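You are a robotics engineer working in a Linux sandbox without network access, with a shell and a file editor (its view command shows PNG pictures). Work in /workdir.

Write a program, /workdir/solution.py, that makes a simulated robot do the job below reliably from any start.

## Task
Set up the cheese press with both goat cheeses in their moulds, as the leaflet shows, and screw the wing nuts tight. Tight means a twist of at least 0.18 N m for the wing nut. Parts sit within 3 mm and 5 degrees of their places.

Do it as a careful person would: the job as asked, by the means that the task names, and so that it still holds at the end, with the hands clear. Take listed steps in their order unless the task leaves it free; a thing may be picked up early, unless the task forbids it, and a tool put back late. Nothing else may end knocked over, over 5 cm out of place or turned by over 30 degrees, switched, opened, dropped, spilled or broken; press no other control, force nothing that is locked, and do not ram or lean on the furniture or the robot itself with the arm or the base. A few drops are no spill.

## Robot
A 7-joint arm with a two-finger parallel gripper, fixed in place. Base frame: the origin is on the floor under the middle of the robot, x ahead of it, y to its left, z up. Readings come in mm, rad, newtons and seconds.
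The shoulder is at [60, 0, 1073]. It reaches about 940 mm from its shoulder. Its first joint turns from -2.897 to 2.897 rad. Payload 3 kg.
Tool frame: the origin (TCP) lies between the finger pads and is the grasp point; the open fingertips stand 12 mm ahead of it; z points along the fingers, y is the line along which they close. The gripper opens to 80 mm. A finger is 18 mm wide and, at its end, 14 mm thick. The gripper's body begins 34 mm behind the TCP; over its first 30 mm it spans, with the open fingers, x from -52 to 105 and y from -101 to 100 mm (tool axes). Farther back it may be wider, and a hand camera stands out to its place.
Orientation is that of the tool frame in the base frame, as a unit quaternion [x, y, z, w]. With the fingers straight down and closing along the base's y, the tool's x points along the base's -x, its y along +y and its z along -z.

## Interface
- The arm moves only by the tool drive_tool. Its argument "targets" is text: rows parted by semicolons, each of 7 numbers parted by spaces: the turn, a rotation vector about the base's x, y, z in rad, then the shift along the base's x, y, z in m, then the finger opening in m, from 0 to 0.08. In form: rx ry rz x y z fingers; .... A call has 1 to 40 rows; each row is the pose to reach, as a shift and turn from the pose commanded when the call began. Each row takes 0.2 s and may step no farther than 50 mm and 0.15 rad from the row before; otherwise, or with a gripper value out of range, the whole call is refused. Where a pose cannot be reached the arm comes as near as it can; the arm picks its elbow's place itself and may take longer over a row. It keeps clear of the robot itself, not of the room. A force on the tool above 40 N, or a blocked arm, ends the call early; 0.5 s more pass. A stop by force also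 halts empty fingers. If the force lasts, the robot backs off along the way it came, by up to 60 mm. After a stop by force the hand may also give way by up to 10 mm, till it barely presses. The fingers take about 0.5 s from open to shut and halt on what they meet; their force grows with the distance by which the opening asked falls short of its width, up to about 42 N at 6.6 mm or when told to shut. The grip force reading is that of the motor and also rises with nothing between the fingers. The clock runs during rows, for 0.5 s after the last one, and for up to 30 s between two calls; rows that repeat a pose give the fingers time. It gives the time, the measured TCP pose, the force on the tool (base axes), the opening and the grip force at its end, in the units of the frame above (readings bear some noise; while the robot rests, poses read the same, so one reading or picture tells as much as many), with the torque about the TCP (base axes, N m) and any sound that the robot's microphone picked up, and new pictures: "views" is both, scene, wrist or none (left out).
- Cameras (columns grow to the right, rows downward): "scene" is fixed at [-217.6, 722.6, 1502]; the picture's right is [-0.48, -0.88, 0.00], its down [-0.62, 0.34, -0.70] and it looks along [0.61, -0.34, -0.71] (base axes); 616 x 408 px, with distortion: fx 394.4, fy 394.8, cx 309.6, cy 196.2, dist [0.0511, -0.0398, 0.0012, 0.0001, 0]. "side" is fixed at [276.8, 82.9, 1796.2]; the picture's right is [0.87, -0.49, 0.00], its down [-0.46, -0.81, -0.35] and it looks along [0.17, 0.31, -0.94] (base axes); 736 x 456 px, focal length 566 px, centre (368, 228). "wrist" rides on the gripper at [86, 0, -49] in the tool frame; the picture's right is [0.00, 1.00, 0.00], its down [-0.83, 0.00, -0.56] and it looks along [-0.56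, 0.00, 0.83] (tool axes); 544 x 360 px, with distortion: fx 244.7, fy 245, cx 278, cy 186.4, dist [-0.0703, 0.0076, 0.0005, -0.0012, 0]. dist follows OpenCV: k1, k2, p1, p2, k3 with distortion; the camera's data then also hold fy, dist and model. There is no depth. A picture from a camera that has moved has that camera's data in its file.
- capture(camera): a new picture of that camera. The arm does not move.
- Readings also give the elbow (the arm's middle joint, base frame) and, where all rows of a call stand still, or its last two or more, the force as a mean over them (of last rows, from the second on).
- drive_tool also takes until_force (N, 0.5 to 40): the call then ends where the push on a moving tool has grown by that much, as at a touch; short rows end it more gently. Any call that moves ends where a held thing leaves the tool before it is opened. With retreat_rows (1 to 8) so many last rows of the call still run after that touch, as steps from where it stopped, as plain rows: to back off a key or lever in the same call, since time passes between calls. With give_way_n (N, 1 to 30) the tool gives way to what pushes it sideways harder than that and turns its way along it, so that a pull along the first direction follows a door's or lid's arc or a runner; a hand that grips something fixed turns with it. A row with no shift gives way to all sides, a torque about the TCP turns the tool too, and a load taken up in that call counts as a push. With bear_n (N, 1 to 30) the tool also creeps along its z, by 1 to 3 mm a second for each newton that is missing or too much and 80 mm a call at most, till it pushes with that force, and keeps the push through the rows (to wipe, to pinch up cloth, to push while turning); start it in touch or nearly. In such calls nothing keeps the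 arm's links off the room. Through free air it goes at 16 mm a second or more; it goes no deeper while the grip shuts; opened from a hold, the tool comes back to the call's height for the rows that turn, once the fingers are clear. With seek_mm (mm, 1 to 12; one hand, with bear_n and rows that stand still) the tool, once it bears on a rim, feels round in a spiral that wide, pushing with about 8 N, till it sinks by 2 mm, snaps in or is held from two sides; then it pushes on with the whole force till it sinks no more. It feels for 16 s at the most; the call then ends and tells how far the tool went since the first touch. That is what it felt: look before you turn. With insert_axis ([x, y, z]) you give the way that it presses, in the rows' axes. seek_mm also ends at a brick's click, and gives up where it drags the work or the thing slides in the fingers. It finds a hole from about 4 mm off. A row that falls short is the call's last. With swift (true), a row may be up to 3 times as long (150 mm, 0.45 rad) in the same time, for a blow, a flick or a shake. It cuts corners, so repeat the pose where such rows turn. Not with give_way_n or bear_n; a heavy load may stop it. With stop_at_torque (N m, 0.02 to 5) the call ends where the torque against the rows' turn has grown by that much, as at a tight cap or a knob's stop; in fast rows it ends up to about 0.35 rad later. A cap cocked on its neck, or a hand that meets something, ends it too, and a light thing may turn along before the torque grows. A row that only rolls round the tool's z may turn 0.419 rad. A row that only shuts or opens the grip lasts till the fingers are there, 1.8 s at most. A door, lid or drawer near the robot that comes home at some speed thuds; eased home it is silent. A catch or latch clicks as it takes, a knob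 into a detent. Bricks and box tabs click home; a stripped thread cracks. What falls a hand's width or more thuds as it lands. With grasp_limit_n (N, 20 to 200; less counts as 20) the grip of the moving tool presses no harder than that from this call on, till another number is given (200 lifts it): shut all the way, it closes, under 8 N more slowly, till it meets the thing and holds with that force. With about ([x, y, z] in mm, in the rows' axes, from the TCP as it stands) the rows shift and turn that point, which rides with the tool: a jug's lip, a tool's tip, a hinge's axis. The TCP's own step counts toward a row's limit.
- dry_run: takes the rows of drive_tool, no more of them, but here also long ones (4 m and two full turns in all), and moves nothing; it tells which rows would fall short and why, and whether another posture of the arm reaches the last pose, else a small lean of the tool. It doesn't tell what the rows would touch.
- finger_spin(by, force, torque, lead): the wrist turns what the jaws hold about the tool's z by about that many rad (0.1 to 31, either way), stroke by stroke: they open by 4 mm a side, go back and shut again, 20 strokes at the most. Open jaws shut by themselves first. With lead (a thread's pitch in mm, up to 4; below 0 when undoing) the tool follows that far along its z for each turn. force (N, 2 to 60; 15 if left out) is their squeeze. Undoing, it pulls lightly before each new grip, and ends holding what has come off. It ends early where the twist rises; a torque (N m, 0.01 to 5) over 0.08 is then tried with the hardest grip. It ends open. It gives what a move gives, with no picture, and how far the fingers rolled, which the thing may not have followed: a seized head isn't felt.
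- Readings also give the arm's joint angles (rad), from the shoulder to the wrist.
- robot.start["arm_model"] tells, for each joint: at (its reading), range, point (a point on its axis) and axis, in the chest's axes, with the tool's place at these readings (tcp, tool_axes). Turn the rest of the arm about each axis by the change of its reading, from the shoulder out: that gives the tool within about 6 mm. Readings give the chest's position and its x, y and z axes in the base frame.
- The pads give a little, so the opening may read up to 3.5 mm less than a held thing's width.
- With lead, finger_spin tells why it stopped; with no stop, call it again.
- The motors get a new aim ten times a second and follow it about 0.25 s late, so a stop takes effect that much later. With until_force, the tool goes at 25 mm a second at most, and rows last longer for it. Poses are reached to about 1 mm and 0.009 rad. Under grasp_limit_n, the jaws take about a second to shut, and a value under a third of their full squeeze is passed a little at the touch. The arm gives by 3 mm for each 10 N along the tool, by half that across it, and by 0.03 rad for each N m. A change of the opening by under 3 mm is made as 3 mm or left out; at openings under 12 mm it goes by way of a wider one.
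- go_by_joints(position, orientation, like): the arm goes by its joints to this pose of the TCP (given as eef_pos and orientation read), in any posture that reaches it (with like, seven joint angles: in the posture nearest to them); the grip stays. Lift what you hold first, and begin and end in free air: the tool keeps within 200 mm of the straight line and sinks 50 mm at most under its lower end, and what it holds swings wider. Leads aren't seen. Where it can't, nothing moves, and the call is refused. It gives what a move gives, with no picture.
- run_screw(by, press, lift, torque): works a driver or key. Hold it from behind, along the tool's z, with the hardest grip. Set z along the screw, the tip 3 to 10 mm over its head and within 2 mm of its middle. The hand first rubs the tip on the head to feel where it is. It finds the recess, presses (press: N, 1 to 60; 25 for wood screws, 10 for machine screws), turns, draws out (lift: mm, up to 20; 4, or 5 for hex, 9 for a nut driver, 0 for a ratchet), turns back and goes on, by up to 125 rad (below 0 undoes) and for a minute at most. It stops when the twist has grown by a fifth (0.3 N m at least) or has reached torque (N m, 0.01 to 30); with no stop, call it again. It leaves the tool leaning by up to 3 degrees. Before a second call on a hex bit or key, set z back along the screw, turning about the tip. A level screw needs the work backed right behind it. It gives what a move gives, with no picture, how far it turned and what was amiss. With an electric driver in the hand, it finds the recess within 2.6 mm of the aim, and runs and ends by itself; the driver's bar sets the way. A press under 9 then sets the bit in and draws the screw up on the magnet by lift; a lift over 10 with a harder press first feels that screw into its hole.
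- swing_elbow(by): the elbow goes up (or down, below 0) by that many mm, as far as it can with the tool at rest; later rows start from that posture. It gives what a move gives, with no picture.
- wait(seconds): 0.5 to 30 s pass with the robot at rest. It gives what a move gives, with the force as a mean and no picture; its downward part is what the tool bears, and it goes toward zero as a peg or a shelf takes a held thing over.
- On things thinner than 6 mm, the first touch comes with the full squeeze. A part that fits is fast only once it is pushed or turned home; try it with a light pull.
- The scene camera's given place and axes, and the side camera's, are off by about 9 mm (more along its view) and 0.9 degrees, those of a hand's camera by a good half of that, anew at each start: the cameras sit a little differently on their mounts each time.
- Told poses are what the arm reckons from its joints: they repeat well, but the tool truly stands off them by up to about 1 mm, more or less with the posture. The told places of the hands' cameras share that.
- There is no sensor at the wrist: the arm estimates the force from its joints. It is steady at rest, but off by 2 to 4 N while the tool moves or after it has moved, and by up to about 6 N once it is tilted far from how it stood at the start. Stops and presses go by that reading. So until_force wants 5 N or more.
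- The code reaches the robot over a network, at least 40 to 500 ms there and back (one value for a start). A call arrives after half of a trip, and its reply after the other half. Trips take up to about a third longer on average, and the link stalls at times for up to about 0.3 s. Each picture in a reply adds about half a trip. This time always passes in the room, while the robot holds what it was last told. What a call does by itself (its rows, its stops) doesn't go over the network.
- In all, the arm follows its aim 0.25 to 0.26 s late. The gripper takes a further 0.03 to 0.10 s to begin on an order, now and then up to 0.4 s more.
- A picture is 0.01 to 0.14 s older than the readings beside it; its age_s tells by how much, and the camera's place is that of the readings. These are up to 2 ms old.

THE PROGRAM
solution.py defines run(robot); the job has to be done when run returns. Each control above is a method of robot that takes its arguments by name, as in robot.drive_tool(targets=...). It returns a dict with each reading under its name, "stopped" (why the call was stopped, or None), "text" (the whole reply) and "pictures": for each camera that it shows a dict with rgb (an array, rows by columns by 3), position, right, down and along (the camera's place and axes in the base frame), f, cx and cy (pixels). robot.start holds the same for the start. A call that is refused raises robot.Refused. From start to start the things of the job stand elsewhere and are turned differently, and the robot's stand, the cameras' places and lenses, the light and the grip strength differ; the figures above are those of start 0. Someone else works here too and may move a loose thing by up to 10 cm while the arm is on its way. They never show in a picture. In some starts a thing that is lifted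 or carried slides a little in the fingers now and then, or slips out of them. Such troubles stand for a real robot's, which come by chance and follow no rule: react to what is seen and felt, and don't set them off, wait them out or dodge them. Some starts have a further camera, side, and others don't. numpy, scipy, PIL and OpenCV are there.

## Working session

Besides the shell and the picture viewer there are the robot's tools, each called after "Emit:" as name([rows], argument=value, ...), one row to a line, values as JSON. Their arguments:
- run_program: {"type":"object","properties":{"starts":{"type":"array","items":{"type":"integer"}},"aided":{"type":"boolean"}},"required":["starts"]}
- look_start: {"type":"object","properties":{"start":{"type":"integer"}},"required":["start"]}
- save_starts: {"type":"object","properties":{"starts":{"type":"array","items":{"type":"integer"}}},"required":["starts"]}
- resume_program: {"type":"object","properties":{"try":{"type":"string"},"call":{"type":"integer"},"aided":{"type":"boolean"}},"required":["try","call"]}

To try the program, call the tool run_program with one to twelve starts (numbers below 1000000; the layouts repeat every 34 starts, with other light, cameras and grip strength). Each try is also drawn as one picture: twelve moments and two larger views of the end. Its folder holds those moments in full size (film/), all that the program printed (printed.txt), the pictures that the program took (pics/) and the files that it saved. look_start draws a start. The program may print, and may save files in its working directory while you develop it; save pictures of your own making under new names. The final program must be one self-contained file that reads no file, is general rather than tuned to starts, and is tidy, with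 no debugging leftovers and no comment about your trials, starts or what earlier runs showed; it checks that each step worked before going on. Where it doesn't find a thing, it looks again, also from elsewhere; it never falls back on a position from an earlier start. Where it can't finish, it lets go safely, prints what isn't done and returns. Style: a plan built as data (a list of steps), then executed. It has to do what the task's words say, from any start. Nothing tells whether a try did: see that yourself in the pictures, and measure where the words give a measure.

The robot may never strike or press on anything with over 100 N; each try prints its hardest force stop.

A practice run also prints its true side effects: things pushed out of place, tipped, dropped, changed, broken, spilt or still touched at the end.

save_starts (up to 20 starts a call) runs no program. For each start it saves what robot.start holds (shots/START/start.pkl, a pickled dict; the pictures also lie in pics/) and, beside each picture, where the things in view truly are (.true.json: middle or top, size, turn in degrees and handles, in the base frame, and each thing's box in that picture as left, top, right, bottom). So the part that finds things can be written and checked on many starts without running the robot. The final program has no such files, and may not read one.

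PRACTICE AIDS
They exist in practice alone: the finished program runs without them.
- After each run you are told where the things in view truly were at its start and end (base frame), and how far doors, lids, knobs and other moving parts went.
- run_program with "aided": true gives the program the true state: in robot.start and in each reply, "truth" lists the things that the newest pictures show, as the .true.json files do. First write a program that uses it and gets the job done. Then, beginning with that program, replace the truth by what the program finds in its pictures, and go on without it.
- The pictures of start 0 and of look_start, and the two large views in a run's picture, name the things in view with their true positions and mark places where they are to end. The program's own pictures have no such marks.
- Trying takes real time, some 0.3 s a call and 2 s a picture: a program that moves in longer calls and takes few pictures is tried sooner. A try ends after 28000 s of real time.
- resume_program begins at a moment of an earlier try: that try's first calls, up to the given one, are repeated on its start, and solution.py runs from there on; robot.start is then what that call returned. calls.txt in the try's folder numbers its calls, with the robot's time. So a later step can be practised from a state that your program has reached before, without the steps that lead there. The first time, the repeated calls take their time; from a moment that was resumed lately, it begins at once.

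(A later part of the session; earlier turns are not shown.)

Emit:
run_program(starts=[188,189,190,191,192,193,194,195,196,197,198,199])

```text
start 188: the program ran to its end; ended at 1075 s after 366 calls; force stops 0; side effects: none; picture: runs/051_start188/film.png
truly, at the start (base frame, mm): cheese press base middle [543.0, 100.0, 802.0], turned -92.0 degrees; whey pan middle [467.0, 320.0, 757.0], turned 161.0 degrees; cheese mould middle [591.0, 534.0, 775.0], turned -162.0 degrees; fresh goat cheese middle [506.0, -90.0, 765.0], turned -90.0 degrees; wooden follower middle [679.0, -107.0, 768.0], turned -14.0 degrees; cheese mould middle [620.0, 375.0, 775.0], turned 1.0 degrees; fresh goat cheese middle [592.0, -172.0, 765.0], turned -155.0 degrees; wooden follower middle [579.0, -80.0, 768.0], turned -54.0 degrees; pressure bar middle [686.0, 405.0, 763.0], turned -90.0 degrees; wing nut middle [655.0, -28.0, 750.0], turned 131.0 degrees; wing nut middle [660.0, -291.0, 749.0], turned 102.0 degrees; curd board middle [581.0, -135.0, 744.0], turned -90.0 degrees; cheese press leaflet middle [849.0, 127.0, 873.0], turned -87.0 degrees
truly, at the end (base frame, mm): cheese press base middle [543.0, 100.0, 802.0], turned -92.0 degrees; whey pan middle [543.0, 100.0, 764.0], turned 88.0 degrees; cheese mould middle [542.0, 58.0, 786.0], turned -13.0 degrees; fresh goat cheese middle [542.0, 58.0, 780.0], turned -53.0 degrees; wooden follower middle [543.0, 59.0, 817.0], turned -66.0 degrees; cheese mould middle [545.0, 142.0, 786.0], turned -43.0 degrees; fresh goat cheese middle [544.0, 143.0, 780.0], turned 36.0 degrees; wooden follower middle [545.0, 142.0, 817.0], turned 147.0 degrees; pressure bar middle [544.0, 99.0, 844.0], turned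 -92.0 degrees; wing nut middle [540.0, -2.0, 862.0], turned -160.0 degrees; wing nut middle [546.0, 202.0, 863.0], turned -43.0 degrees; cheese press leaflet middle [849.0, 127.0, 873.0], turned -87.0 degrees; curd board middle [581.0, -137.0, 744.0], turned -91.0 degrees; mould board middle [591.0, 405.0, 748.0], turned -90.0 degrees
Trying to put a cheese into the left mould: the cheese did not come up as it was held.
Looking for the cheese again.
Trying to set a wing nut on the left rod: the hand was stopped on its way (stopped in row 38: the held thing left the tool; the commanded pose is now the measured one).
Looking for the nut again.
Trying to set a wing nut on the right rod: the nut can't be put down as it now sits in the fingers.
Looking for the nut again.
The nut took a twist of 0.42 N m.
The nut took a twist of 0.45 N m.
The press is set up and both nuts are tight.

start 189: the program ran to its end; ended at 1082 s after 405 calls; force stops 1, the hardest at 40 N; side effects: none; picture: runs/051_start189/film.png
truly, at the start (base frame, mm): cheese press base middle [561.0, 363.0, 802.0], turned -41.0 degrees; whey pan middle [326.0, 471.0, 757.0], turned -62.0 degrees; cheese mould middle [354.0, 622.0, 775.0], turned -99.0 degrees; fresh goat cheese middle [669.0, 188.0, 765.0], turned -45.0 degrees; wooden follower middle [776.0, 235.0, 768.0], turned -21.0 degrees; cheese mould middle [467.0, 534.0, 775.0], turned 98.0 degrees; fresh goat cheese middle [733.0, 125.0, 765.0], turned -45.0 degrees; wooden follower middle [872.0, 175.0, 765.0], turned -69.0 degrees; pressure bar middle [465.0, 661.0, 763.0], turned -41.0 degrees; wing nut middle [824.0, 128.0, 749.0], turned 114.0 degrees; wing nut middle [909.0, 239.0, 749.0], turned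 -27.0 degrees; mould board middle [374.0, 600.0, 748.0], turned -46.0 degrees
truly, at the end (base frame, mm): cheese press base middle [566.0, 356.0, 802.0], turned -39.0 degrees; whey pan middle [566.0, 356.0, 764.0], turned -40.0 degrees; cheese mould middle [599.0, 329.0, 786.0], turned 32.0 degrees; fresh goat cheese middle [533.0, 383.0, 780.0], turned -42.0 degrees; wooden follower middle [533.0, 383.0, 817.0], turned -46.0 degrees; cheese mould middle [533.0, 383.0, 786.0], turned -44.0 degrees; fresh goat cheese middle [600.0, 329.0, 780.0], turned 144.0 degrees; wooden follower middle [598.0, 329.0, 817.0], turned -40.0 degrees; pressure bar middle [567.0, 357.0, 844.0], turned -39.0 degrees; wing nut middle [487.0, 421.0, 863.0], turned 130.0 degrees; wing nut middle [645.0, 291.0, 862.0], turned -132.0 degrees; curd board middle [756.0, 213.0, 744.0], turned -44.0 degrees; cheese press leaflet middle [778.0, 578.0, 873.0], turned -45.0 degrees; mould board middle [374.0, 600.0, 748.0], turned -46.0 degrees
Trying to stand the left mould in the pan: the hand was stopped on its way (stopped in row 25: the force on the tool passed its limit at 40 N (the readings are from after the stop); the commanded pose is now the measured one).
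Looking for the mould again.
The mould stuck 5 mm above its place.
The mould stuck 4 mm above its place.
The mould stuck 4 mm above its place.
The mould stuck 5 mm above its place.
The mould stuck 4 mm above its place.
The mould stuck 5 mm above its place.
Trying to stand the left mould in the pan: the mould does not go down into its place.
Looking for the mould again.
The nut took a twist of 0.42 N m.
The nut took a twist of 0.42 N m.
The press is set up and both nuts are tight.

start 190: the program ran to its end; ended at 955 s after 341 calls; force stops 0; side effects: none; picture: runs/051_start190/film.png
truly, at the start (base frame, mm): cheese press base middle [600.0, -25.0, 802.0], turned -90.0 degrees; whey pan middle [501.0, 206.0, 756.0], turned 176.0 degrees; cheese mould middle [659.0, 310.0, 775.0], turned -90.0 degrees; fresh goat cheese middle [556.0, -240.0, 765.0], turned -90.0 degrees; wooden follower middle [748.0, -172.0, 764.0], turned -177.0 degrees; cheese mould middle [663.0, 219.0, 775.0], turned -26.0 degrees; fresh goat cheese middle [625.0, -368.0, 765.0], turned 139.0 degrees; wooden follower middle [675.0, -268.0, 768.0], turned 92.0 degrees; pressure bar middle [777.0, 331.0, 754.0], turned 112.0 degrees; wing nut middle [619.0, -188.0, 756.0], turned 120.0 degrees; wing nut middle [710.0, -352.0, 757.0], turned -60.0 degrees
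truly, at the end (base frame, mm): cheese press base middle [600.0, -25.0, 802.0], turned -90.0 degrees; whey pan middle [601.0, -26.0, 764.0], turned 90.0 degrees; cheese mould middle [601.0, -68.0, 786.0], turned -69.0 degrees; fresh goat cheese middle [598.0, 17.0, 780.0], turned -68.0 degrees; wooden follower middle [601.0, -69.0, 817.0], turned -94.0 degrees; cheese mould middle [600.0, 17.0, 786.0], turned -68.0 degrees; fresh goat cheese middle [600.0, -67.0, 780.0], turned -176.0 degrees; wooden follower middle [600.0, 17.0, 817.0], turned 123.0 degrees; pressure bar middle [601.0, -26.0, 844.0], turned -90.0 degrees; wing nut middle [600.0, 77.0, 863.0], turned -6.0 degrees; wing nut middle [600.0, -127.0, 862.0], turned -121.0 degrees; cheese press leaflet middle [895.0, -26.0, 873.0], turned -90.0 degrees; mould board middle [641.0, 255.0, 748.0], turned -90.0 degrees; curd board middle [631.0, -285.0, 744.0], turned -90.0 degrees
The nut took a twist of 0.42 N m.
The nut took a twist of 0.46 N m.
The press is set up and both nuts are tight.

start 191: the program ran to its end; ended at 1489 s after 504 calls; force stops 0; side effects: none; picture: runs/051_start191/film.png
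truly, at the start (base frame, mm): cheese press base middle [538.0, -179.0, 802.0], turned -85.0 degrees; whey pan middle [451.0, 65.0, 756.0], turned 35.0 degrees; cheese mould middle [582.0, 233.0, 775.0], turned -3.0 degrees; fresh goat cheese middle [506.0, -390.0, 765.0], turned -90.0 degrees; wooden follower middle [589.0, -390.0, 768.0], turned -90.0 degrees; cheese mould middle [609.0, 50.0, 775.0], turned -90.0 degrees; fresh goat cheese middle [506.0, -480.0, 765.0], turned -90.0 degrees; wooden follower middle [610.0, -521.0, 768.0], turned 51.0 degrees; pressure bar middle [686.0, 105.0, 763.0], turned -90.0 degrees; wing nut middle [658.0, -357.0, 757.0], turned -149.0 degrees; wing nut middle [687.0, -528.0, 757.0], turned -45.0 degrees; mould board middle [591.0, 105.0, 748.0], turned -90.0 degrees
truly, at the end (base frame, mm): cheese press base middle [538.0, -179.0, 802.0], turned -85.0 degrees; whey pan middle [539.0, -179.0, 764.0], turned 95.0 degrees; cheese mould middle [542.0, -221.0, 786.0], turned -56.0 degrees; fresh goat cheese middle [535.0, -137.0, 780.0], turned 132.0 degrees; wooden follower middle [535.0, -138.0, 817.0], turned 92.0 degrees; cheese mould middle [535.0, -138.0, 786.0], turned -136.0 degrees; fresh goat cheese middle [542.0, -222.0, 780.0], turned -96.0 degrees; wooden follower middle [543.0, -221.0, 817.0], turned 161.0 degrees; pressure bar middle [536.0, -180.0, 857.0], turned -84.0 degrees; wing nut middle [627.0, 168.0, 760.0], turned 28.0 degrees; wing nut middle [612.0, 39.0, 760.0], turned 174.0 degrees; mould board middle [591.0, 106.0, 748.0], turned -90.0 degrees; cheese press leaflet middle [857.0, -189.0, 873.0], turned -90.0 degrees
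Looking for the nut again.
Trying to set a wing nut on the left rod: the fingers closed to 0 mm on the nut, not to 44 mm.
Looking for the nut again.
Looking for the nut again.
The nut stuck 19 mm above its place.
The nut stuck 20 mm above its place.
The nut stuck 20 mm above its place.
The nut stuck 20 mm above its place.
The nut stuck 21 mm above its place.
The nut stuck 21 mm above its place.
Trying to set a wing nut on the left rod: the nut does not go down into its place.
Looking for the nut again.
The nut stuck 20 mm above its place.
The nut stuck 21 mm above its place.
The nut stuck 21 mm above its place.
The nut stuck 21 mm above its place.
The nut stuck 21 mm above its place.
The nut stuck 21 mm above its place.
Trying to set a wing nut on the left rod: the nut does not go down into its place.
Looking for the nut again.
Looking for the nut again.
Trying to set a wing nut on the left rod: the hand was stopped on its way (stopped in row 4: the held thing left the tool; the commanded pose is now the measured one).
Looking for the nut again.
The nut stuck 19 mm above its place.
The nut stuck 20 mm above its place.
The nut stuck 21 mm above its place.
The nut stuck 21 mm above its place.
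The nut stuck 23 mm above its place.
The nut stuck 27 mm above its place.
Trying to set a wing nut on the left rod: the nut does not go down into its place.
Looking for the base again.
Looking for the nut again.
Trying to set a wing nut on the left rod: the hand was stopped on its way (stopped in row 24: the held thing left the tool; the commanded pose is now the measured one).
Looking for the nut again.
The nut stuck 19 mm above its place.
The nut stuck 21 mm above its place.
The nut stuck 21 mm above its place.
The nut stuck 21 mm above its place.
The nut stuck 21 mm above its place.
The nut stuck 21 mm above its place.
Trying to set a wing nut on the left rod: the nut does not go down into its place.
Looking for the nut again.
Trying to set a wing nut on the left rod: the nut did not come up as it was held.
Not done: set a wing nut on the left rod; set a wing nut on the right rod; run the left nut down to the bar; run the right nut down to the bar; tighten the right nut; tighten the left nut; check the finished press

start 192: the program ran to its end; ended at 811 s after 305 calls; force stops 0; side effects: none; picture: runs/051_start192/film.png
truly, at the start (base frame, mm): cheese press base middle [550.0, 6.0, 802.0], turned -94.0 degrees; whey pan middle [503.0, 266.0, 757.0], turned 96.0 degrees; cheese mould middle [612.0, 445.0, 774.0], turned -5.0 degrees; fresh goat cheese middle [579.0, -297.0, 765.0], turned -1.0 degrees; wooden follower middle [589.0, -190.0, 768.0], turned -90.0 degrees; cheese mould middle [612.0, 197.0, 775.0], turned -28.0 degrees; fresh goat cheese middle [506.0, -280.0, 765.0], turned -90.0 degrees; wooden follower middle [657.0, -341.0, 765.0], turned -137.0 degrees; pressure bar middle [686.0, 305.0, 763.0], turned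 -90.0 degrees; wing nut middle [692.0, -191.0, 757.0], turned 105.0 degrees; wing nut middle [707.0, -270.0, 749.0], turned 8.0 degrees; mould board middle [591.0, 305.0, 748.0], turned -90.0 degrees
truly, at the end (base frame, mm): cheese press base middle [549.0, 6.0, 802.0], turned -94.0 degrees; whey pan middle [550.0, 6.0, 764.0], turned 86.0 degrees; cheese mould middle [547.0, -36.0, 786.0], turned -140.0 degrees; fresh goat cheese middle [547.0, -37.0, 780.0], turned -11.0 degrees; wooden follower middle [553.0, 48.0, 817.0], turned 122.0 degrees; cheese mould middle [552.0, 48.0, 786.0], turned -104.0 degrees; fresh goat cheese middle [554.0, 48.0, 780.0], turned -155.0 degrees; wooden follower middle [547.0, -36.0, 817.0], turned -154.0 degrees; pressure bar middle [549.0, 7.0, 844.0], turned -94.0 degrees; wing nut middle [556.0, 108.0, 863.0], turned -144.0 degrees; wing nut middle [542.0, -95.0, 863.0], turned -111.0 degrees; curd board middle [581.0, -235.0, 744.0], turned -90.0 degrees; cheese press leaflet middle [857.0, 37.0, 873.0], turned -90.0 degrees; mould board middle [591.0, 305.0, 748.0], turned -90.0 degrees
The nut took a twist of 0.44 N m.
The nut took a twist of 0.45 N m.
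The press is set up and both nuts are tight.

start 193: the program ran to its end; ended at 828 s after 307 calls; force stops 0; side effects: none; picture: runs/051_start193/film.png
truly, at the start (base frame, mm): cheese press base middle [533.0, 119.0, 802.0], turned -94.0 degrees; whey pan middle [486.0, 508.0, 757.0], turned 71.0 degrees; cheese mould middle [509.0, 336.0, 775.0], turned 43.0 degrees; fresh goat cheese middle [663.0, -174.0, 765.0], turned -2.0 degrees; wooden follower middle [670.0, -243.0, 765.0], turned -80.0 degrees; cheese mould middle [617.0, 339.0, 775.0], turned 165.0 degrees; fresh goat cheese middle [506.0, -180.0, 765.0], turned -90.0 degrees; wooden follower middle [599.0, -206.0, 768.0], turned 171.0 degrees; pressure bar middle [686.0, 405.0, 763.0], turned -90.0 degrees; wing nut middle [698.0, -28.0, 749.0], turned -34.0 degrees; wing nut middle [574.0, -44.0, 757.0], turned 1.0 degrees; curd board middle [581.0, -135.0, 744.0], turned -90.0 degrees; cheese press leaflet middle [858.0, 164.0, 873.0], turned -91.0 degrees
truly, at the end (base frame, mm): cheese press base middle [533.0, 120.0, 802.0], turned -94.0 degrees; whey pan middle [534.0, 120.0, 764.0], turned 86.0 degrees; cheese mould middle [537.0, 162.0, 786.0], turned 170.0 degrees; fresh goat cheese middle [530.0, 78.0, 780.0], turned 15.0 degrees; wooden follower middle [531.0, 76.0, 817.0], turned -122.0 degrees; cheese mould middle [530.0, 77.0, 786.0], turned -56.0 degrees; fresh goat cheese middle [536.0, 162.0, 780.0], turned -130.0 degrees; wooden follower middle [537.0, 163.0, 817.0], turned -173.0 degrees; pressure bar middle [534.0, 120.0, 844.0], turned -94.0 degrees; wing nut middle [526.0, 18.0, 863.0], turned -27.0 degrees; wing nut middle [540.0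, 221.0, 863.0], turned -161.0 degrees; cheese press leaflet middle [858.0, 164.0, 873.0], turned -91.0 degrees; curd board middle [581.0, -135.0, 744.0], turned -90.0 degrees; mould board middle [591.0, 405.0, 748.0], turned -90.0 degrees
The nut took a twist of 0.49 N m.
The nut took a twist of 0.47 N m.
The press is set up and both nuts are tight.

start 194: the program crashed; ended at 102 s after 18 calls; force stops 0; side effects: none; picture: runs/051_start194/film.png
truly, at the start (base frame, mm): cheese press base middle [532.0, -84.0, 802.0], turned -86.0 degrees; whey pan middle [460.0, 140.0, 756.0], turned -97.0 degrees; cheese mould middle [533.0, 289.0, 775.0], turned 36.0 degrees; fresh goat cheese middle [689.0, -252.0, 765.0], turned -86.0 degrees; wooden follower middle [596.0, -263.0, 768.0], turned 84.0 degrees; cheese mould middle [565.0, 125.0, 775.0], turned -140.0 degrees; fresh goat cheese middle [517.0, -394.0, 765.0], turned -87.0 degrees; wooden follower middle [605.0, -432.0, 768.0], turned 150.0 degrees; pressure bar middle [686.0, 205.0, 763.0], turned -90.0 degrees; wing nut middle [609.0, -342.0, 757.0], turned 1.0 degrees; wing nut middle [526.0, -461.0, 752.0], turned -165.0 degrees; curd board middle [589.0, -345.0, 744.0], turned -87.0 degrees
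truly, at the end (base frame, mm): cheese press base middle [532.0, -84.0, 802.0], turned -86.0 degrees; whey pan middle [460.0, 140.0, 756.0], turned -97.0 degrees; cheese mould middle [533.0, 289.0, 775.0], turned 36.0 degrees; fresh goat cheese middle [689.0, -252.0, 765.0], turned -86.0 degrees; wooden follower middle [596.0, -263.0, 768.0], turned 84.0 degrees; cheese mould middle [565.0, 125.0, 775.0], turned -140.0 degrees; fresh goat cheese middle [517.0, -394.0, 765.0], turned -87.0 degrees; wooden follower middle [605.0, -432.0, 768.0], turned 150.0 degrees; pressure bar middle [686.0, 205.0, 763.0], turned -90.0 degrees; wing nut middle [609.0, -342.0, 757.0], turned 1.0 degrees; wing nut middle [526.0, -461.0, 752.0], turned -165.0 degrees; mould board middle [591.0, 205.0, 748.0], turned -90.0 degrees
Trying to set the pan on the base: the pan can't be put down as it is held.
Traceback (most recent call last):
  File "solution.py", line 1878, in run
    guarded(robot, "free the hand", job.mover.recover)
    ~~~~~~~^^^^^^^^^^^^^^^^^^^^^^^^^^^^^^^^^^^^^^^^^^^
  File "solution.py", line 1865, in guarded
    action(*arguments)
    ~~~~~~^^^^^^^^^^^^
  File "solution.py", line 1571, in recover
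    self.set_aside()
    ~~~~~~~~~~~~~~^^
  File "solution.py", line 1559, in set_aside
    self.carry(self.rest(self.held, [self.lay, (hand.pose @ self.in_hand).R]), 25)
    ~~~~~~~~~~^^^^^^^^^^^^^^^^^^^^^^^^^^^^^^^^^^^^^^^^^^^^^^^^^^^^^^^^^^^^^^^^^^^^
  File "solution.py", line 1510, in carry
    for _, index, tool in self.landings(goal.seats(), self.in_hand, self.width, relief, goal.drop)[:8]:
                          ~~~~~~~~~~~~~^^^^^^^^^^^^^^^^^^^^^^^^^^^^^^^^^^^^^^^^^^^^^^^^^^^^^^^^^^^
  File "solution.py", line 1327, in landings
    rises = (relief.shortfall(finger_points(tools, width + RELEASE)) + 2).clip(0, drop)
                              ~~~~~~~~~~~~~^^^^^^^^^^^^^^^^^^^^^^^^
  File "solution.py", line 852, in finger_points
    return placed(np.concatenate([skin, skin * (1, -1, 1)], 1), poses)
  File "solution.py", line 837, in placed
    return points @ np.array([pose.R.T for pose in poses]) + np.array([pose.p for pose in poses])[:, None]
           ~~~~~~~^~~~~~~~~~~~~~~~~~~~~~~~~~~~~~~~~~~~~~~~
ValueError: matmul: Input operand 1 has a mismatch in its core dimension 0, with gufunc signature (n?,k),(k,m?)->(n?,m?) (size 0 is different from 3)

start 195: the program ran to its end; ended at 769 s after 284 calls; force stops 0; side effects: none; picture: runs/051_start195/film.png
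truly, at the start (base frame, mm): cheese press base middle [582.0, 16.0, 802.0], turned -93.0 degrees; whey pan middle [561.0, 305.0, 757.0], turned -90.0 degrees; cheese mould middle [671.0, 403.0, 775.0], turned 8.0 degrees; fresh goat cheese middle [556.0, -190.0, 765.0], turned -90.0 degrees; wooden follower middle [638.0, -204.0, 768.0], turned -19.0 degrees; cheese mould middle [659.0, 250.0, 775.0], turned -90.0 degrees; fresh goat cheese middle [556.0, -280.0, 765.0], turned -90.0 degrees; wooden follower middle [639.0, -280.0, 768.0], turned -90.0 degrees; pressure bar middle [734.0, 236.0, 763.0], turned 92.0 degrees; wing nut middle [720.0, -126.0, 749.0], turned -129.0 degrees; wing nut middle [701.0, -233.0, 757.0], turned -89.0 degrees; curd board middle [631.0, -235.0, 744.0], turned -90.0 degrees
truly, at the end (base frame, mm): cheese press base middle [582.0, 16.0, 802.0], turned -93.0 degrees; whey pan middle [582.0, 16.0, 764.0], turned -93.0 degrees; cheese mould middle [580.0, -26.0, 786.0], turned 12.0 degrees; fresh goat cheese middle [584.0, 58.0, 780.0], turned 81.0 degrees; wooden follower middle [585.0, 58.0, 817.0], turned 11.0 degrees; cheese mould middle [584.0, 57.0, 786.0], turned 152.0 degrees; fresh goat cheese middle [581.0, -26.0, 780.0], turned 94.0 degrees; wooden follower middle [580.0, -27.0, 817.0], turned 67.0 degrees; pressure bar middle [582.0, 15.0, 844.0], turned 87.0 degrees; wing nut middle [586.0, 118.0, 863.0], turned -4.0 degrees; wing nut middle [577.0, -86.0, 862.0], turned -106.0 degrees; cheese press leaflet middle [902.0, 33.0, 873.0], turned -86.0 degrees; curd board middle [631.0, -235.0, 744.0], turned -90.0 degrees; mould board middle [641.0, 305.0, 748.0], turned -90.0 degrees
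The nut took a twist of 0.42 N m.
The nut took a twist of 0.43 N m.
The press is set up and both nuts are tight.

start 196: the program ran to its end; ended at 986 s after 337 calls; force stops 1, the hardest at 40 N; side effects: none; picture: runs/051_start196/film.png
truly, at the start (base frame, mm): cheese press base middle [481.0, 444.0, 802.0], turned -38.0 degrees; whey pan middle [173.0, 626.0, 757.0], turned -108.0 degrees; cheese mould middle [458.0, 637.0, 775.0], turned -45.0 degrees; fresh goat cheese middle [598.0, 259.0, 765.0], turned -45.0 degrees; wooden follower middle [789.0, 357.0, 765.0], turned 150.0 degrees; cheese mould middle [272.0, 726.0, 775.0], turned -124.0 degrees; fresh goat cheese middle [662.0, 195.0, 765.0], turned -45.0 degrees; wooden follower middle [720.0, 254.0, 768.0], turned -45.0 degrees; pressure bar middle [349.0, 758.0, 763.0], turned 137.0 degrees; wing nut middle [667.0, 395.0, 757.0], turned -167.0 degrees; wing nut middle [807.0, 252.0, 749.0], turned -54.0 degrees
truly, at the end (base frame, mm): cheese press base middle [481.0, 444.0, 802.0], turned -38.0 degrees; whey pan middle [481.0, 444.0, 764.0], turned 142.0 degrees; cheese mould middle [448.0, 471.0, 786.0], turned 108.0 degrees; fresh goat cheese middle [450.0, 470.0, 780.0], turned -44.0 degrees; wooden follower middle [514.0, 418.0, 817.0], turned 124.0 degrees; cheese mould middle [515.0, 418.0, 786.0], turned 172.0 degrees; fresh goat cheese middle [514.0, 418.0, 780.0], turned -67.0 degrees; wooden follower middle [447.0, 471.0, 817.0], turned -37.0 degrees; pressure bar middle [481.0, 445.0, 844.0], turned 141.0 degrees; wing nut middle [401.0, 507.0, 863.0], turned -37.0 degrees; wing nut middle [561.0, 381.0, 863.0], turned -140.0 degrees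; cheese press leaflet middle [686.0, 656.0, 873.0], turned -43.0 degrees; mould board middle [308.0, 669.0, 748.0], turned -45.0 degrees; curd board middle [683.0, 280.0, 744.0], turned -45.0 degrees
Trying to set the pan on the base: the pan is not where it was.
Looking for the pan again.
The bar stuck 4 mm above its place.
The nut took a twist of 0.42 N m.
The nut took a twist of 0.43 N m.
The press is set up and both nuts are tight.

start 197: the program ran to its end; ended at 1043 s after 384 calls; force stops 0; side effects: none; picture: runs/051_start197/film.png
truly, at the start (base frame, mm): cheese press base middle [588.0, -135.0, 802.0], turned -87.0 degrees; whey pan middle [571.0, 200.0, 757.0], turned 92.0 degrees; cheese mould middle [659.0, 210.0, 775.0], turned -90.0 degrees; fresh goat cheese middle [556.0, -340.0, 765.0], turned -90.0 degrees; wooden follower middle [716.0, -298.0, 768.0], turned -48.0 degrees; cheese mould middle [499.0, 63.0, 772.0], turned -153.0 degrees; fresh goat cheese middle [556.0, -430.0, 765.0], turned -90.0 degrees; wooden follower middle [647.0, -497.0, 765.0], turned 98.0 degrees; pressure bar middle [736.0, 155.0, 763.0], turned -90.0 degrees; wing nut middle [765.0, -371.0, 749.0], turned 19.0 degrees; wing nut middle [738.0, -456.0, 757.0], turned -163.0 degrees
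truly, at the end (base frame, mm): cheese press base middle [587.0, -135.0, 802.0], turned -87.0 degrees; whey pan middle [588.0, -136.0, 764.0], turned 94.0 degrees; cheese mould middle [590.0, -177.0, 786.0], turned -47.0 degrees; fresh goat cheese middle [585.0, -93.0, 780.0], turned -155.0 degrees; wooden follower middle [586.0, -92.0, 817.0], turned -24.0 degrees; cheese mould middle [585.0, -93.0, 786.0], turned -64.0 degrees; fresh goat cheese middle [590.0, -177.0, 780.0], turned 4.0 degrees; wooden follower middle [590.0, -178.0, 816.0], turned -46.0 degrees; pressure bar middle [588.0, -135.0, 844.0], turned 93.0 degrees; wing nut middle [581.0, -34.0, 863.0], turned -171.0 degrees; wing nut middle [594.0, -237.0, 862.0], turned 53.0 degrees; curd board middle [631.0, -385.0, 744.0], turned -90.0 degrees; cheese press leaflet middle [890.0, -37.0, 873.0], turned -88.0 degrees; mould board middle [641.0, 155.0, 748.0], turned -90.0 degrees
Trying to set the pan on the base: the pan can't be put down as it now sits in the fingers.
Looking for the pan again.
Trying to set the pan on the base: the pan can't be put down as it now sits in the fingers.
While setting it aside: the pan can't be put down as it is held.
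The nut took a twist of 0.42 N m.
The nut took a twist of 0.42 N m.
The press is set up and both nuts are tight.

start 198: the program ran to its end; ended at 1493 s after 475 calls; force stops 0; side effects: none; picture: runs/051_start198/film.png
truly, at the start (base frame, mm): cheese press base middle [601.0, -171.0, 802.0], turned -92.0 degrees; whey pan middle [532.0, 109.0, 757.0], turned 76.0 degrees; cheese mould middle [679.0, 246.0, 773.0], turned 4.0 degrees; fresh goat cheese middle [627.0, -451.0, 765.0], turned 51.0 degrees; wooden follower middle [626.0, -357.0, 768.0], turned 160.0 degrees; cheese mould middle [659.0, 50.0, 775.0], turned -90.0 degrees; fresh goat cheese middle [556.0, -480.0, 765.0], turned -90.0 degrees; wooden follower middle [753.0, -354.0, 767.0], turned -105.0 degrees; pressure bar middle [736.0, 105.0, 763.0], turned -90.0 degrees; wing nut middle [741.0, -416.0, 757.0], turned -159.0 degrees; wing nut middle [754.0, -540.0, 749.0], turned -124.0 degrees; mould board middle [641.0, 105.0, 748.0], turned -90.0 degrees
truly, at the end (base frame, mm): cheese press base middle [601.0, -171.0, 802.0], turned -92.0 degrees; whey pan middle [602.0, -171.0, 764.0], turned 88.0 degrees; cheese mould middle [600.0, -213.0, 786.0], turned -51.0 degrees; fresh goat cheese middle [600.0, -213.0, 780.0], turned -7.0 degrees; wooden follower middle [603.0, -129.0, 817.0], turned -178.0 degrees; cheese mould middle [603.0, -129.0, 786.0], turned -113.0 degrees; fresh goat cheese middle [604.0, -130.0, 780.0], turned -55.0 degrees; wooden follower middle [600.0, -213.0, 817.0], turned 137.0 degrees; pressure bar middle [602.0, -172.0, 844.0], turned -92.0 degrees; wing nut middle [597.0, -273.0, 863.0], turned 53.0 degrees; wing nut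 middle [605.0, -69.0, 863.0], turned 170.0 degrees; cheese press leaflet middle [904.0, -170.0, 873.0], turned -93.0 degrees; curd board middle [631.0, -435.0, 744.0], turned -90.0 degrees; mould board middle [641.0, 105.0, 748.0], turned -90.0 degrees
Trying to put a follower on the right cheese: the follower did not come up as it was held.
Looking for the follower again.
Trying to put a follower on the right cheese: what looked like the follower is not it.
Looking for the follower again.
Looking for the follower again.
Trying to put a follower on the right cheese: the fingers closed to 0 mm on the follower, not to 22 mm.
Looking for the follower again.
Moving the follower to where it can be taken.
Trying to lay the bar over the rods: the bar did not come up as it was held.
Looking for the bar again.
Trying to set a wing nut on the left rod: the hand was stopped on its way (stopped in row 24: the held thing left the tool; the commanded pose is now the measured one).
Looking for the nut again.
The nut took a twist of 0.46 N m.
The nut took a twist of 0.43 N m.
The press is set up and both nuts are tight.

start 199: the program ran to its end; ended at 2490 s after 883 calls; force stops 2, the hardest at 40 N; side effects: none; picture: runs/051_start199/film.png
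truly, at the start (base frame, mm): cheese press base middle [533.0, -83.0, 802.0], turned -88.0 degrees; whey pan middle [460.0, 162.0, 756.0], turned -128.0 degrees; cheese mould middle [602.0, 224.0, 775.0], turned -163.0 degrees; fresh goat cheese middle [589.0, -444.0, 762.0], turned -90.0 degrees; wooden follower middle [603.0, -254.0, 768.0], turned -106.0 degrees; cheese mould middle [677.0, 62.0, 773.0], turned -155.0 degrees; fresh goat cheese middle [453.0, -441.0, 761.0], turned 101.0 degrees; wooden follower middle [586.0, -340.0, 768.0], turned -145.0 degrees; pressure bar middle [587.0, 355.0, 747.0], turned -179.0 degrees; wing nut middle [704.0, -334.0, 749.0], turned -53.0 degrees; wing nut middle [705.0, -431.0, 749.0], turned -5.0 degrees; mould board middle [591.0, 205.0, 748.0], turned -90.0 degrees; curd board middle [581.0, -335.0, 744.0], turned -90.0 degrees
truly, at the end (base frame, mm): cheese press base middle [533.0, -83.0, 802.0], turned -88.0 degrees; whey pan middle [533.0, -83.0, 764.0], turned -88.0 degrees; cheese mould middle [532.0, -41.0, 786.0], turned 148.0 degrees; fresh goat cheese middle [535.0, -127.0, 780.0], turned 97.0 degrees; wooden follower middle [533.0, -40.0, 817.0], turned 57.0 degrees; cheese mould middle [535.0, -126.0, 786.0], turned 148.0 degrees; fresh goat cheese middle [533.0, -41.0, 780.0], turned -32.0 degrees; wooden follower middle [535.0, -126.0, 817.0], turned 164.0 degrees; pressure bar middle [533.0, -84.0, 844.0], turned 92.0 degrees; wing nut middle [530.0, 19.0, 871.0], turned -51.0 degrees; wing nut middle [631.0, -349.0, 757.0], turned -32.0 degrees; curd board middle [579.0, -340.0, 744.0], turned -89.0 degrees; cheese press leaflet middle [857.0, -93.0, 873.0], turned -89.0 degrees
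Trying to lay the bar over the rods: the bar is not where it was.
Looking for the bar again.
Trying to set a wing nut on the left rod: the nut left the fingers short of its place.
Looking for the nut again.
Trying to set a wing nut on the left rod: the nut does not stay in its place.
Trying to set a wing nut on the left rod: there is no clear way for the hand.
Trying to set a wing nut on the left rod: the fingers closed to 12 mm on the nut, not to 45 mm.
Looking for the nut again.
Trying to set a wing nut on the right rod: the nut does not stay in its place.
Trying to set a wing nut on the right rod: the nut does not stay in its place.
Trying to set a wing nut on the right rod: the nut does not stay in its place.
Trying to set a wing nut on the right rod: the nut does not stay in its place.
Trying to set a wing nut on the right rod: the nut does not stay in its place.
Trying to set a wing nut on the right rod: the nut does not stay in its place.
Trying to set a wing nut on the right rod: the nut does not stay in its place.
Trying to set a wing nut on the right rod: the nut does not stay in its place.
Not done: set a wing nut on the right rod; run the left nut down to the bar; run the right nut down to the bar; tighten the right nut; tighten the left nut; check the finished press
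```

```bash
cd /workdir && md5sum solution.py && ls runs/051_start191 runs/051_start191/film && ls runs/051_start191/pics | wc -l && cat src/f_room.py && cat dev/trace.py dev/rest.py dev/lg.sh
```

```text
0c2a4d21f3e143b08623bc404db39784  solution.py
runs/051_start191:
calls.txt
film
film.png
pics
printed.txt
solution.py

runs/051_start191/film:
00_0s.png
01_44s.png
02_114s.png
03_171s.png
04_249s.png
05_354s.png
06_453s.png
07_637s.png
08_899s.png
09_1109s.png
10_1305s.png
11_1489s.png
486


# ---------------------------------------------------------------- keeping clear

def shell(front, back, spacing):
    """Points on the skin of a block between two rectangles, each given as (x0, x1, y0, y1, z)."""
    front, back = np.array(front, float), np.array(back, float)
    depths = np.linspace(0, 1, int(abs(back[4] - front[4]) / spacing) + 2)
    points = []
    for t in depths:
        x0, x1, y0, y1, z = front + (back - front) * t
        points += [(x, y, z) for x in np.linspace(x0, x1, int((x1 - x0) / spacing) + 2)
                   for y in np.linspace(y0, y1, int((y1 - y0) / spacing) + 2)
                   if t in (0, 1) or x in (x0, x1) or y in (y0, y1)]
    return np.array(points)


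FINGER_SKIN = np.vstack([shell((-9, 9, 0, 14, 12), (-9, 9, 0, 15, -6), 5),
                         shell((-10, 10, 4, 16, -8), (-10.5, 10.5, 2, 26, -34), 8)])
BODY_SKIN = np.vstack([shell((-20, 20, -101, 101, -34), (-31, 31, -102, 102, -100), 11),
                       shell((-52, -20, -17, 17, -40), (-52, -20, -17, 17, -85), 11),
                       shell((-34, 34, -102, 102, -105), (-45, 45, -95, 95, -150), 25),
                       shell((-45, 45, -45, 45, -105), (-55, 55, -55, 55, -260), 30),
                       NOMINAL_MOUNT(shell((-14, 14, -14, 14, 1), (-14, 14, -14, 14, -27), 10)),
                       np.linspace((86, 0, -58), (30, 0, -88), 8)])
BALL = unit(np.array([(x, y, z) for x in (-1, 0, 1) for y in (-1, 0, 1) for z in (-1, 0) if x or y or z], float))


def placed(points, poses):
    return points @ np.array([pose.R.T for pose in poses]) + np.array([pose.p for pose in poses])[:, None]


def column(body, pose, xy, grow):
    """The heights at which upright lines through xy enter and leave a convex body."""
    normals = body.planes[:, :3] @ pose.R.T
    rest = xy @ normals[:, :2].T + (body.planes[:, 3] - normals @ pose.p - grow)
    level = -rest / np.where(np.abs(normals[:, 2]) < 1e-6, 1e-6, normals[:, 2])
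    roof = normals[:, 2] > -1e-6
    return level[..., ~roof].max(-1), level[..., roof].min(-1)


def finger_points(poses, opening):
    """Points on both fingers at each pose, for one opening or one for each."""
    skin = FINGER_SKIN + Y * np.reshape(opening, (-1, 1, 1)) / 2
    return placed(np.concatenate([skin, skin * (1, -1, 1)], 1), poses)


class Relief:
    """The height of everything on the table. What is clear of it may also rise or sink there straight.

    unknown is how high things may stand that are not among those given."""
    CELL = 1.5
    MARGINS = np.array([0, 1.5, 3, 4.5, 6, 9, 12, 18])

    def __init__(self, things, table_z, unknown=0.0):
        self.table_z = table_z
        corners = np.vstack([[(600, 0, 0)]] + [t.pose(t.shape.corners) for t in things])[:, :2]
        self.origin = corners.min(0) - 30
        top = np.full(((corners.max(0) + 30 - self.origin) / self.CELL).astype(int), table_z + unknown, np.float32)
        for thing in things:
            for body, *hollows in thing.shape.solids:
                cells = ((thing.pose(body.corners)[:, :2] - self.origin) / self.CELL).astype(int)
                window = tuple(slice(a, b + 2) for a, b in zip(cells.min(0), cells.max(0)))
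                xy = np.moveaxis(np.mgrid[window], 0, -1) * self.CELL + self.origin
                low, high = column(body, thing.pose, xy, 0.3)
                for hollow in hollows:
                    floor, roof = column(hollow, thing.pose, xy, 0.3)
                    high = np.where((roof >= high - 0.01) & (hollow.distance(
                        thing.pose.inv()(np.dstack([xy, high - 3]))) < -0.5), floor, high)
                top[window] = np.maximum(top[window], np.where(high > low, high - 0.3, 0))
        discs = [cv2.getStructuringElement(cv2.MORPH_ELLIPSE, (2 * round(margin / self.CELL) + 1,) * 2)
                 for margin in self.MARGINS]
        self.tops = np.stack([cv2.dilate(top, disc) for disc in discs], -1)

    def heights(self, points):
        cells = np.rint((points[..., :2] - self.origin) / self.CELL).astype(int)
        cells = cells.clip(0, np.array(self.tops.shape[:2]) - 1)
        return self.tops[cells[..., 0], cells[..., 1]]

    def room(self, points, above=np.inf):
        """For each set of points, the widest margin that it keeps (-1 if none); upward, no more than above."""
        gaps = (points[..., 2:] - self.heights(points)).min(-2)
        return np.r_[-1, self.MARGINS][(gaps >= np.minimum(self.MARGINS, above).clip(0.7)).sum(-1)]

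    def finger_room(self, poses, opening, above=1.0):
        return self.room(finger_points(poses, opening), above)

    def shortfall(self, points, margin=1):
        """For each set of points, how far it must rise to just touch the heights widened by MARGINS[margin]."""
        return (self.heights(points)[..., margin] - points[..., 2]).max(-1)

    def arm_room(self, arm, poses, joints):
        """The margin that the hand's body and the forearm keep at each pose."""
        points = arm.chain(joints)[3]
        links = [points[:, 4:5] + (points[:, 3:4] - points[:, 4:5]) * t + BALL * 85 for t in (0, 0.3, 0.6)]
        return self.room(np.concatenate([placed(BODY_SKIN, poses)] + links, 1))

    def postures(self, arm, poses):
        """Joint angles for the poses, their distance from the stops, and the margin that the arm keeps."""
        joints, slack = arm.solve(poses)
        return joints, slack, self.arm_room(arm, poses, joints)


def route(hand, goal, relief, load=None, pace=38.0):
    """Poses that take the tool up, across and down to the goal, clear of everything; load: points it carries.

    Where it has to, the way across bows sideways, or the tool banks to keep the wrist from going straight."""
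    here, arm = hand.pose, hand.arm
    change = np.degrees(arm.solve([goal])[0][0] - hand.joints)
    twist = change[6] - change[0] - change[2]
    inward = unit((arm.shoulder - (here.p + goal.p) / 2) * (1, 1, 0))
    lowest = max(here.p[2], goal.p[2])
    far = np.linalg.norm((goal.p - here.p)[:2]) > 100
    detours = [(0, 0, 0), (80, 0, 0), (160, 0, 0), (-100, 0, 0), (0, 0.6, 0), (0, -0.6, 0), (0, 0, 170), (0, 0, -170)]
    ways = product((0, 15, 30, 50, 75, 100, 130, 170, 230, 300), detours)
    for rise, (bow, bank, roll) in sorted(ways, key=lambda way: way[0] + np.abs(way[1]) @ (0.5, 80, 0.2)):
        top, over = (pose.shifted(Z * (lowest + rise - pose.p[2])) for pose in (here, goal))
        across = between(top, over, pace, twist + roll, ease=True)
        swell = np.sin(np.linspace(0, np.pi, len(across) + 1)[1:])
        bowed = [pose.nudged(np.r_[inward * bank, inward * bow] * share) for pose, share in zip(across, swell)]
        across = divided([top] + bowed, 48)
        fine = divided([top] + across, 13)
        points = finger_points(fine, hand.opening)
        if load is not None:
            points = np.concatenate([points, placed(load, fine)], 1)
        if relief.room(points).min() < 12 or (far and points[..., 2].min() < relief.table_z + LOOSE_HEIGHT):
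            continue
        up, down = (between(a, b, pace, ease=True) if abs(a.p[2] - b.p[2]) > 1 else []
                    for a, b in ((here, top), (over, goal)))
        joints = arm.follow(hand.joints, up + fine + down)
        if joints is not None and relief.arm_room(arm, fine, joints[len(up):][:len(fine)]).min() >= 12:
            return up + across + down
    return None


def leaning(arm, target, yaw, lean):
    """The tool's axes over the target, with the fingers tipped away from the robot by lean."""
    return turn(Z, arm.azimuth(target)) @ turn(Y, -lean) @ turn(Z, yaw) @ DOWN


def viewpoint(arm, target, distance, yaw, lean):
    """The tool pose that aims the camera at the target."""
    R = leaning(arm, target, yaw, lean)
    return Pose(R, target - R @ NOMINAL_MOUNT(Z * distance))


# ---- dev only: record every call, log, checkpoints
import pickle as _pk, time as _tm, sys as _sys, os as _os
_LOG=open('log.txt','w'); _T0=_tm.time()
def log(*a):
    print('%4.0f'%(_tm.time()-_T0),*a,file=_LOG,flush=True)
def f1(v): return '['+' '.join('%.1f'%x for x in np.ravel(v))+']'
def fp(a,b):
    s=a.step_to(b); return 'd'+f1(s[3:])+' r'+f1(np.degrees(s[:3]))
class Rec:
    def __init__(s,robot,n=0):
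        s.robot,s.start,s.Refused,s.n,s.truth=robot,robot.start,robot.Refused,n,[]; s.tape=open('tape.pkl' if type(robot).__name__!='Mock' else _os.devnull,'wb'); _pk.dump(('start',{},robot.start),s.tape)
    def __getattr__(s,name):
        def call(**k):
            s.n+=1
            r=getattr(s.robot,name)(**k); _pk.dump((name,k,r),s.tape)
            if r.get('truth'): s.truth=r['truth']
            o={a:b for a,b in k.items() if a!='targets'}
            rows=k['targets'].count(';')+1 if 'targets' in k else ''
            if 'eef_pos' in r: log(f'#{s.n}',name[:5],rows,o or '','t%.0f'%r['time_s'],f1(r['eef_pos']),'F'+f1(r['wrist_force']),'M%.2f'%r['moment'][2],'w%.1f g%.1f'%(r['grip_width'],r['gripper_force']),'q3 %.2f q7 %.2f'%(r['joint angles'][2],r['joint angles'][6]),r['stopped'] or '',*[f'{a}={r[a]}' for a in r if 'sound' in a])
            return r
        return call
_NAMES={'cheese press base':'base','whey pan':'pan','cheese mould':'mould','fresh goat cheese':'cheese','wooden follower':'follower','pressure bar':'bar','wing nut':'nut'}
def versus(rec,t):
    c=[x for x in rec.truth if _NAMES.get(x['name'])==t.kind]
    if not c: return ''
    x=min(c,key=lambda x:np.linalg.norm(x['centre']-t.centre()))
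    return 'err'+f1(t.centre()-x['centre'])+' tilt %.1f/%d'%(t.pose.tilt(),x['tilt'])
def save_state(rec,job,name,**extra):
    bench=job.bench; h=bench.hand
    _pk.dump(dict(n=rec.n,start={k:v for k,v in rec.start.items() if k!='pictures'},things=[(t.kind,t.pose.R,t.pose.p,t.quality,False) for t in bench.things],parts={k:bench.things.index(t) for k,t in job.parts.items() if t in bench.things},mount=(h.mount.error.R,h.mount.error.p),bias=(h.bias.R,h.bias.p),opening=h.opening,green=bench.palette.green,tints=bench.palette.tints,table_z=bench.table_z,**extra),open(f'state_{name}.pkl','wb'))

def load_state(robot,path):
    S=_pk.load(open(path,'rb')); rec=Rec(robot,S['n']); rec.start=S['start']; job=Job(rec); hand=job.hand; hand.mount.error=Pose(*S['mount']); hand.bias=Pose(*S['bias']); hand.opening=S['opening']; hand.read(robot.start)
    bench=job.bench; bench.palette.green,bench.palette.tints,bench.table_z=S['green'],S['tints'],S['table_z']
    for k,R,p,q,fx in S['things']:
        t=Thing(k,Pose(R,p)); t.quality=q; bench.things.append(t)
    bench.base=bench.of_kind('base')[0]
    job.parts={k:bench.things[i] for k,i in S.get('parts',{}).items()}
    if 'parts' not in S:
        for t,x in zip(bench.things,S['things']):
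            if x[4]: job.parts[t.kind,0 if t.kind in('pan','bar') else int(np.sign(bench.base.pose.inv()(t.pose.p)[0]))]=t
    return rec,job,S
def _wrap(cls,name,before=None,after=None):
    f=getattr(cls,name)
    def g(self,*a,**k):
        x=before(self,*a,**k) if before else None
        r=f(self,*a,**k)
        if after: after(self,x,r,*a,**k)
        return r
    setattr(cls,name,g)
def _att(t): return 'tilt %.0f roll %.0f'%(t.pose.tilt(),np.degrees(np.arcsin(t.pose.R[2,0])))
_wrap(Bench,'inspect',lambda s,t:t.pose,lambda s,p0,r,t:log('INSPECT',t.kind,r,'q%.2f'%t.quality,f1(t.centre()),fp(p0,t.pose),_att(t),versus(s.hand.robot,t)))
_wrap(Bench,'refit',lambda s,t,*a:t.pose,lambda s,p0,r,t,*a:log('REFIT',t.kind,r and 'q%.2f'%r,fp(p0,t.pose),versus(s.hand.robot,t)))
_wrap(Bench,'refind',None,lambda s,x,r,t:log('REFOUND',t.kind,'q%.2f'%t.quality,f1(t.centre()),_att(t)))
_wrap(Bench,'survey',None,lambda s,x,r:log('SURVEY','mount',fp(Pose(),s.hand.mount.error),'base',f1(s.base.pose.p),' '.join('%s:%.2f'%(t.kind[:4],t.quality) for t in s.things)))
_wrap(Mover,'choose',None,lambda s,x,r,t,goals:log('NOCHOICE',t.kind) if r[0] is None else log('CHOOSE',t.kind,'final' if r[0].guides else 'rest','w%.0f o%.0f c%.1f %s lean %.0f'%(r[1].width,r[1].opening,r[1].cost,'makeshift'*bool(r[1].makeshift),angle((t.pose@r[1].pose).R[:,2],-Z))))
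_wrap(Mover,'examine',lambda s:s.in_hand,lambda s,h0,r:log('EXAM','q%.2f'%s.held.quality,fp(h0,s.in_hand)))
_wrap(Mover,'let_go',lambda s,seat:log('LETGO gap %.1f'%((s.hand.pose@s.in_hand).p[2]-seat.p[2]),'lean %.0f'%angle(s.hand.pose.R[:,2],-Z)))
_wrap(Job,'gap',None,lambda s,x,r,side:log('GAP',side,'%.2f'%r))
_wrap(Setback,'__init__',lambda s,*a:log('SETBACK',*a))
_wrap(Job,'seated',None,lambda s,x,r,t,side:log('SEATED',t.kind,side,r,'q%.2f'%t.quality,f1(s.seat(t.kind,side).inv()(t.centre())-t.shape.centre),'tilt %.1f'%t.pose.tilt()) if np.linalg.norm(s.seat(t.kind,side).p-t.pose.p)<25 else None)
_wrap(Screwer,'tighten',lambda s:s.hand.robot.n,lambda s,n,r:log('TIGHT %.2f'%r,'calls',s.hand.robot.n-n))

_wrap(Bench,'go',None,lambda s,x,r,goal,*a,**k:log('SHORT',fp(s.hand.pose,goal)) if np.linalg.norm(s.hand.pose.p-goal.p)>2.5 or np.linalg.norm(s.hand.pose.step_to(goal)[:3])>0.025 else None)


# ---- dev only: go on from a saved state (tmp/resume.json: start -> [run, call, number of steps])
import json as _js
def run(robot):
    start=_os.getcwd().split('start')[-1].split('_')[0]; opts=_js.load(open('/workdir/tmp/resume.json'))[start]
    import re as _re
    def when(o):
        L=open(f'/workdir/runs/{o[0]}_start{start}/log.txt').read(); return abs(float(_re.search(r'#%d .*? t(\d+) '%o[1],L)[1])-robot.start['time_s'])
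    d,n,count=min(opts,key=when) if isinstance(opts[0],list) else opts
    rec,job,S=load_state(robot,f'/workdir/runs/{d}_start{start}/state_{n}.pkl')
    first=[s[0] for s in PLAN].index(S['step'])
    try:
        for what,action,*a in PLAN[first:first+count]:
            for _ in range(4):
                log('STEP',what,'call',rec.n)
                if not job.mover.held: save_state(rec,job,str(rec.n),step=what)
                if guarded(rec,what,action,job,*a): break
                guarded(rec,'free the hand',job.mover.recover)
            else: break
    except Exception:
        import traceback; print(traceback.format_exc()[-900:])
    log('END',[(t['name'][-4:],t['centre'],t['tilt']) for t in rec.truth]); rec.save()
#!/bin/bash
sed 's/stopped in row/SR/; s/the force on the tool changed by as much as was asked.*/force/; s/; the commanded.*//' runs/$1/log.txt | grep -v "views': 'wrist'} t.*w[78][09]\.\|swing" | cut -c1-230
```

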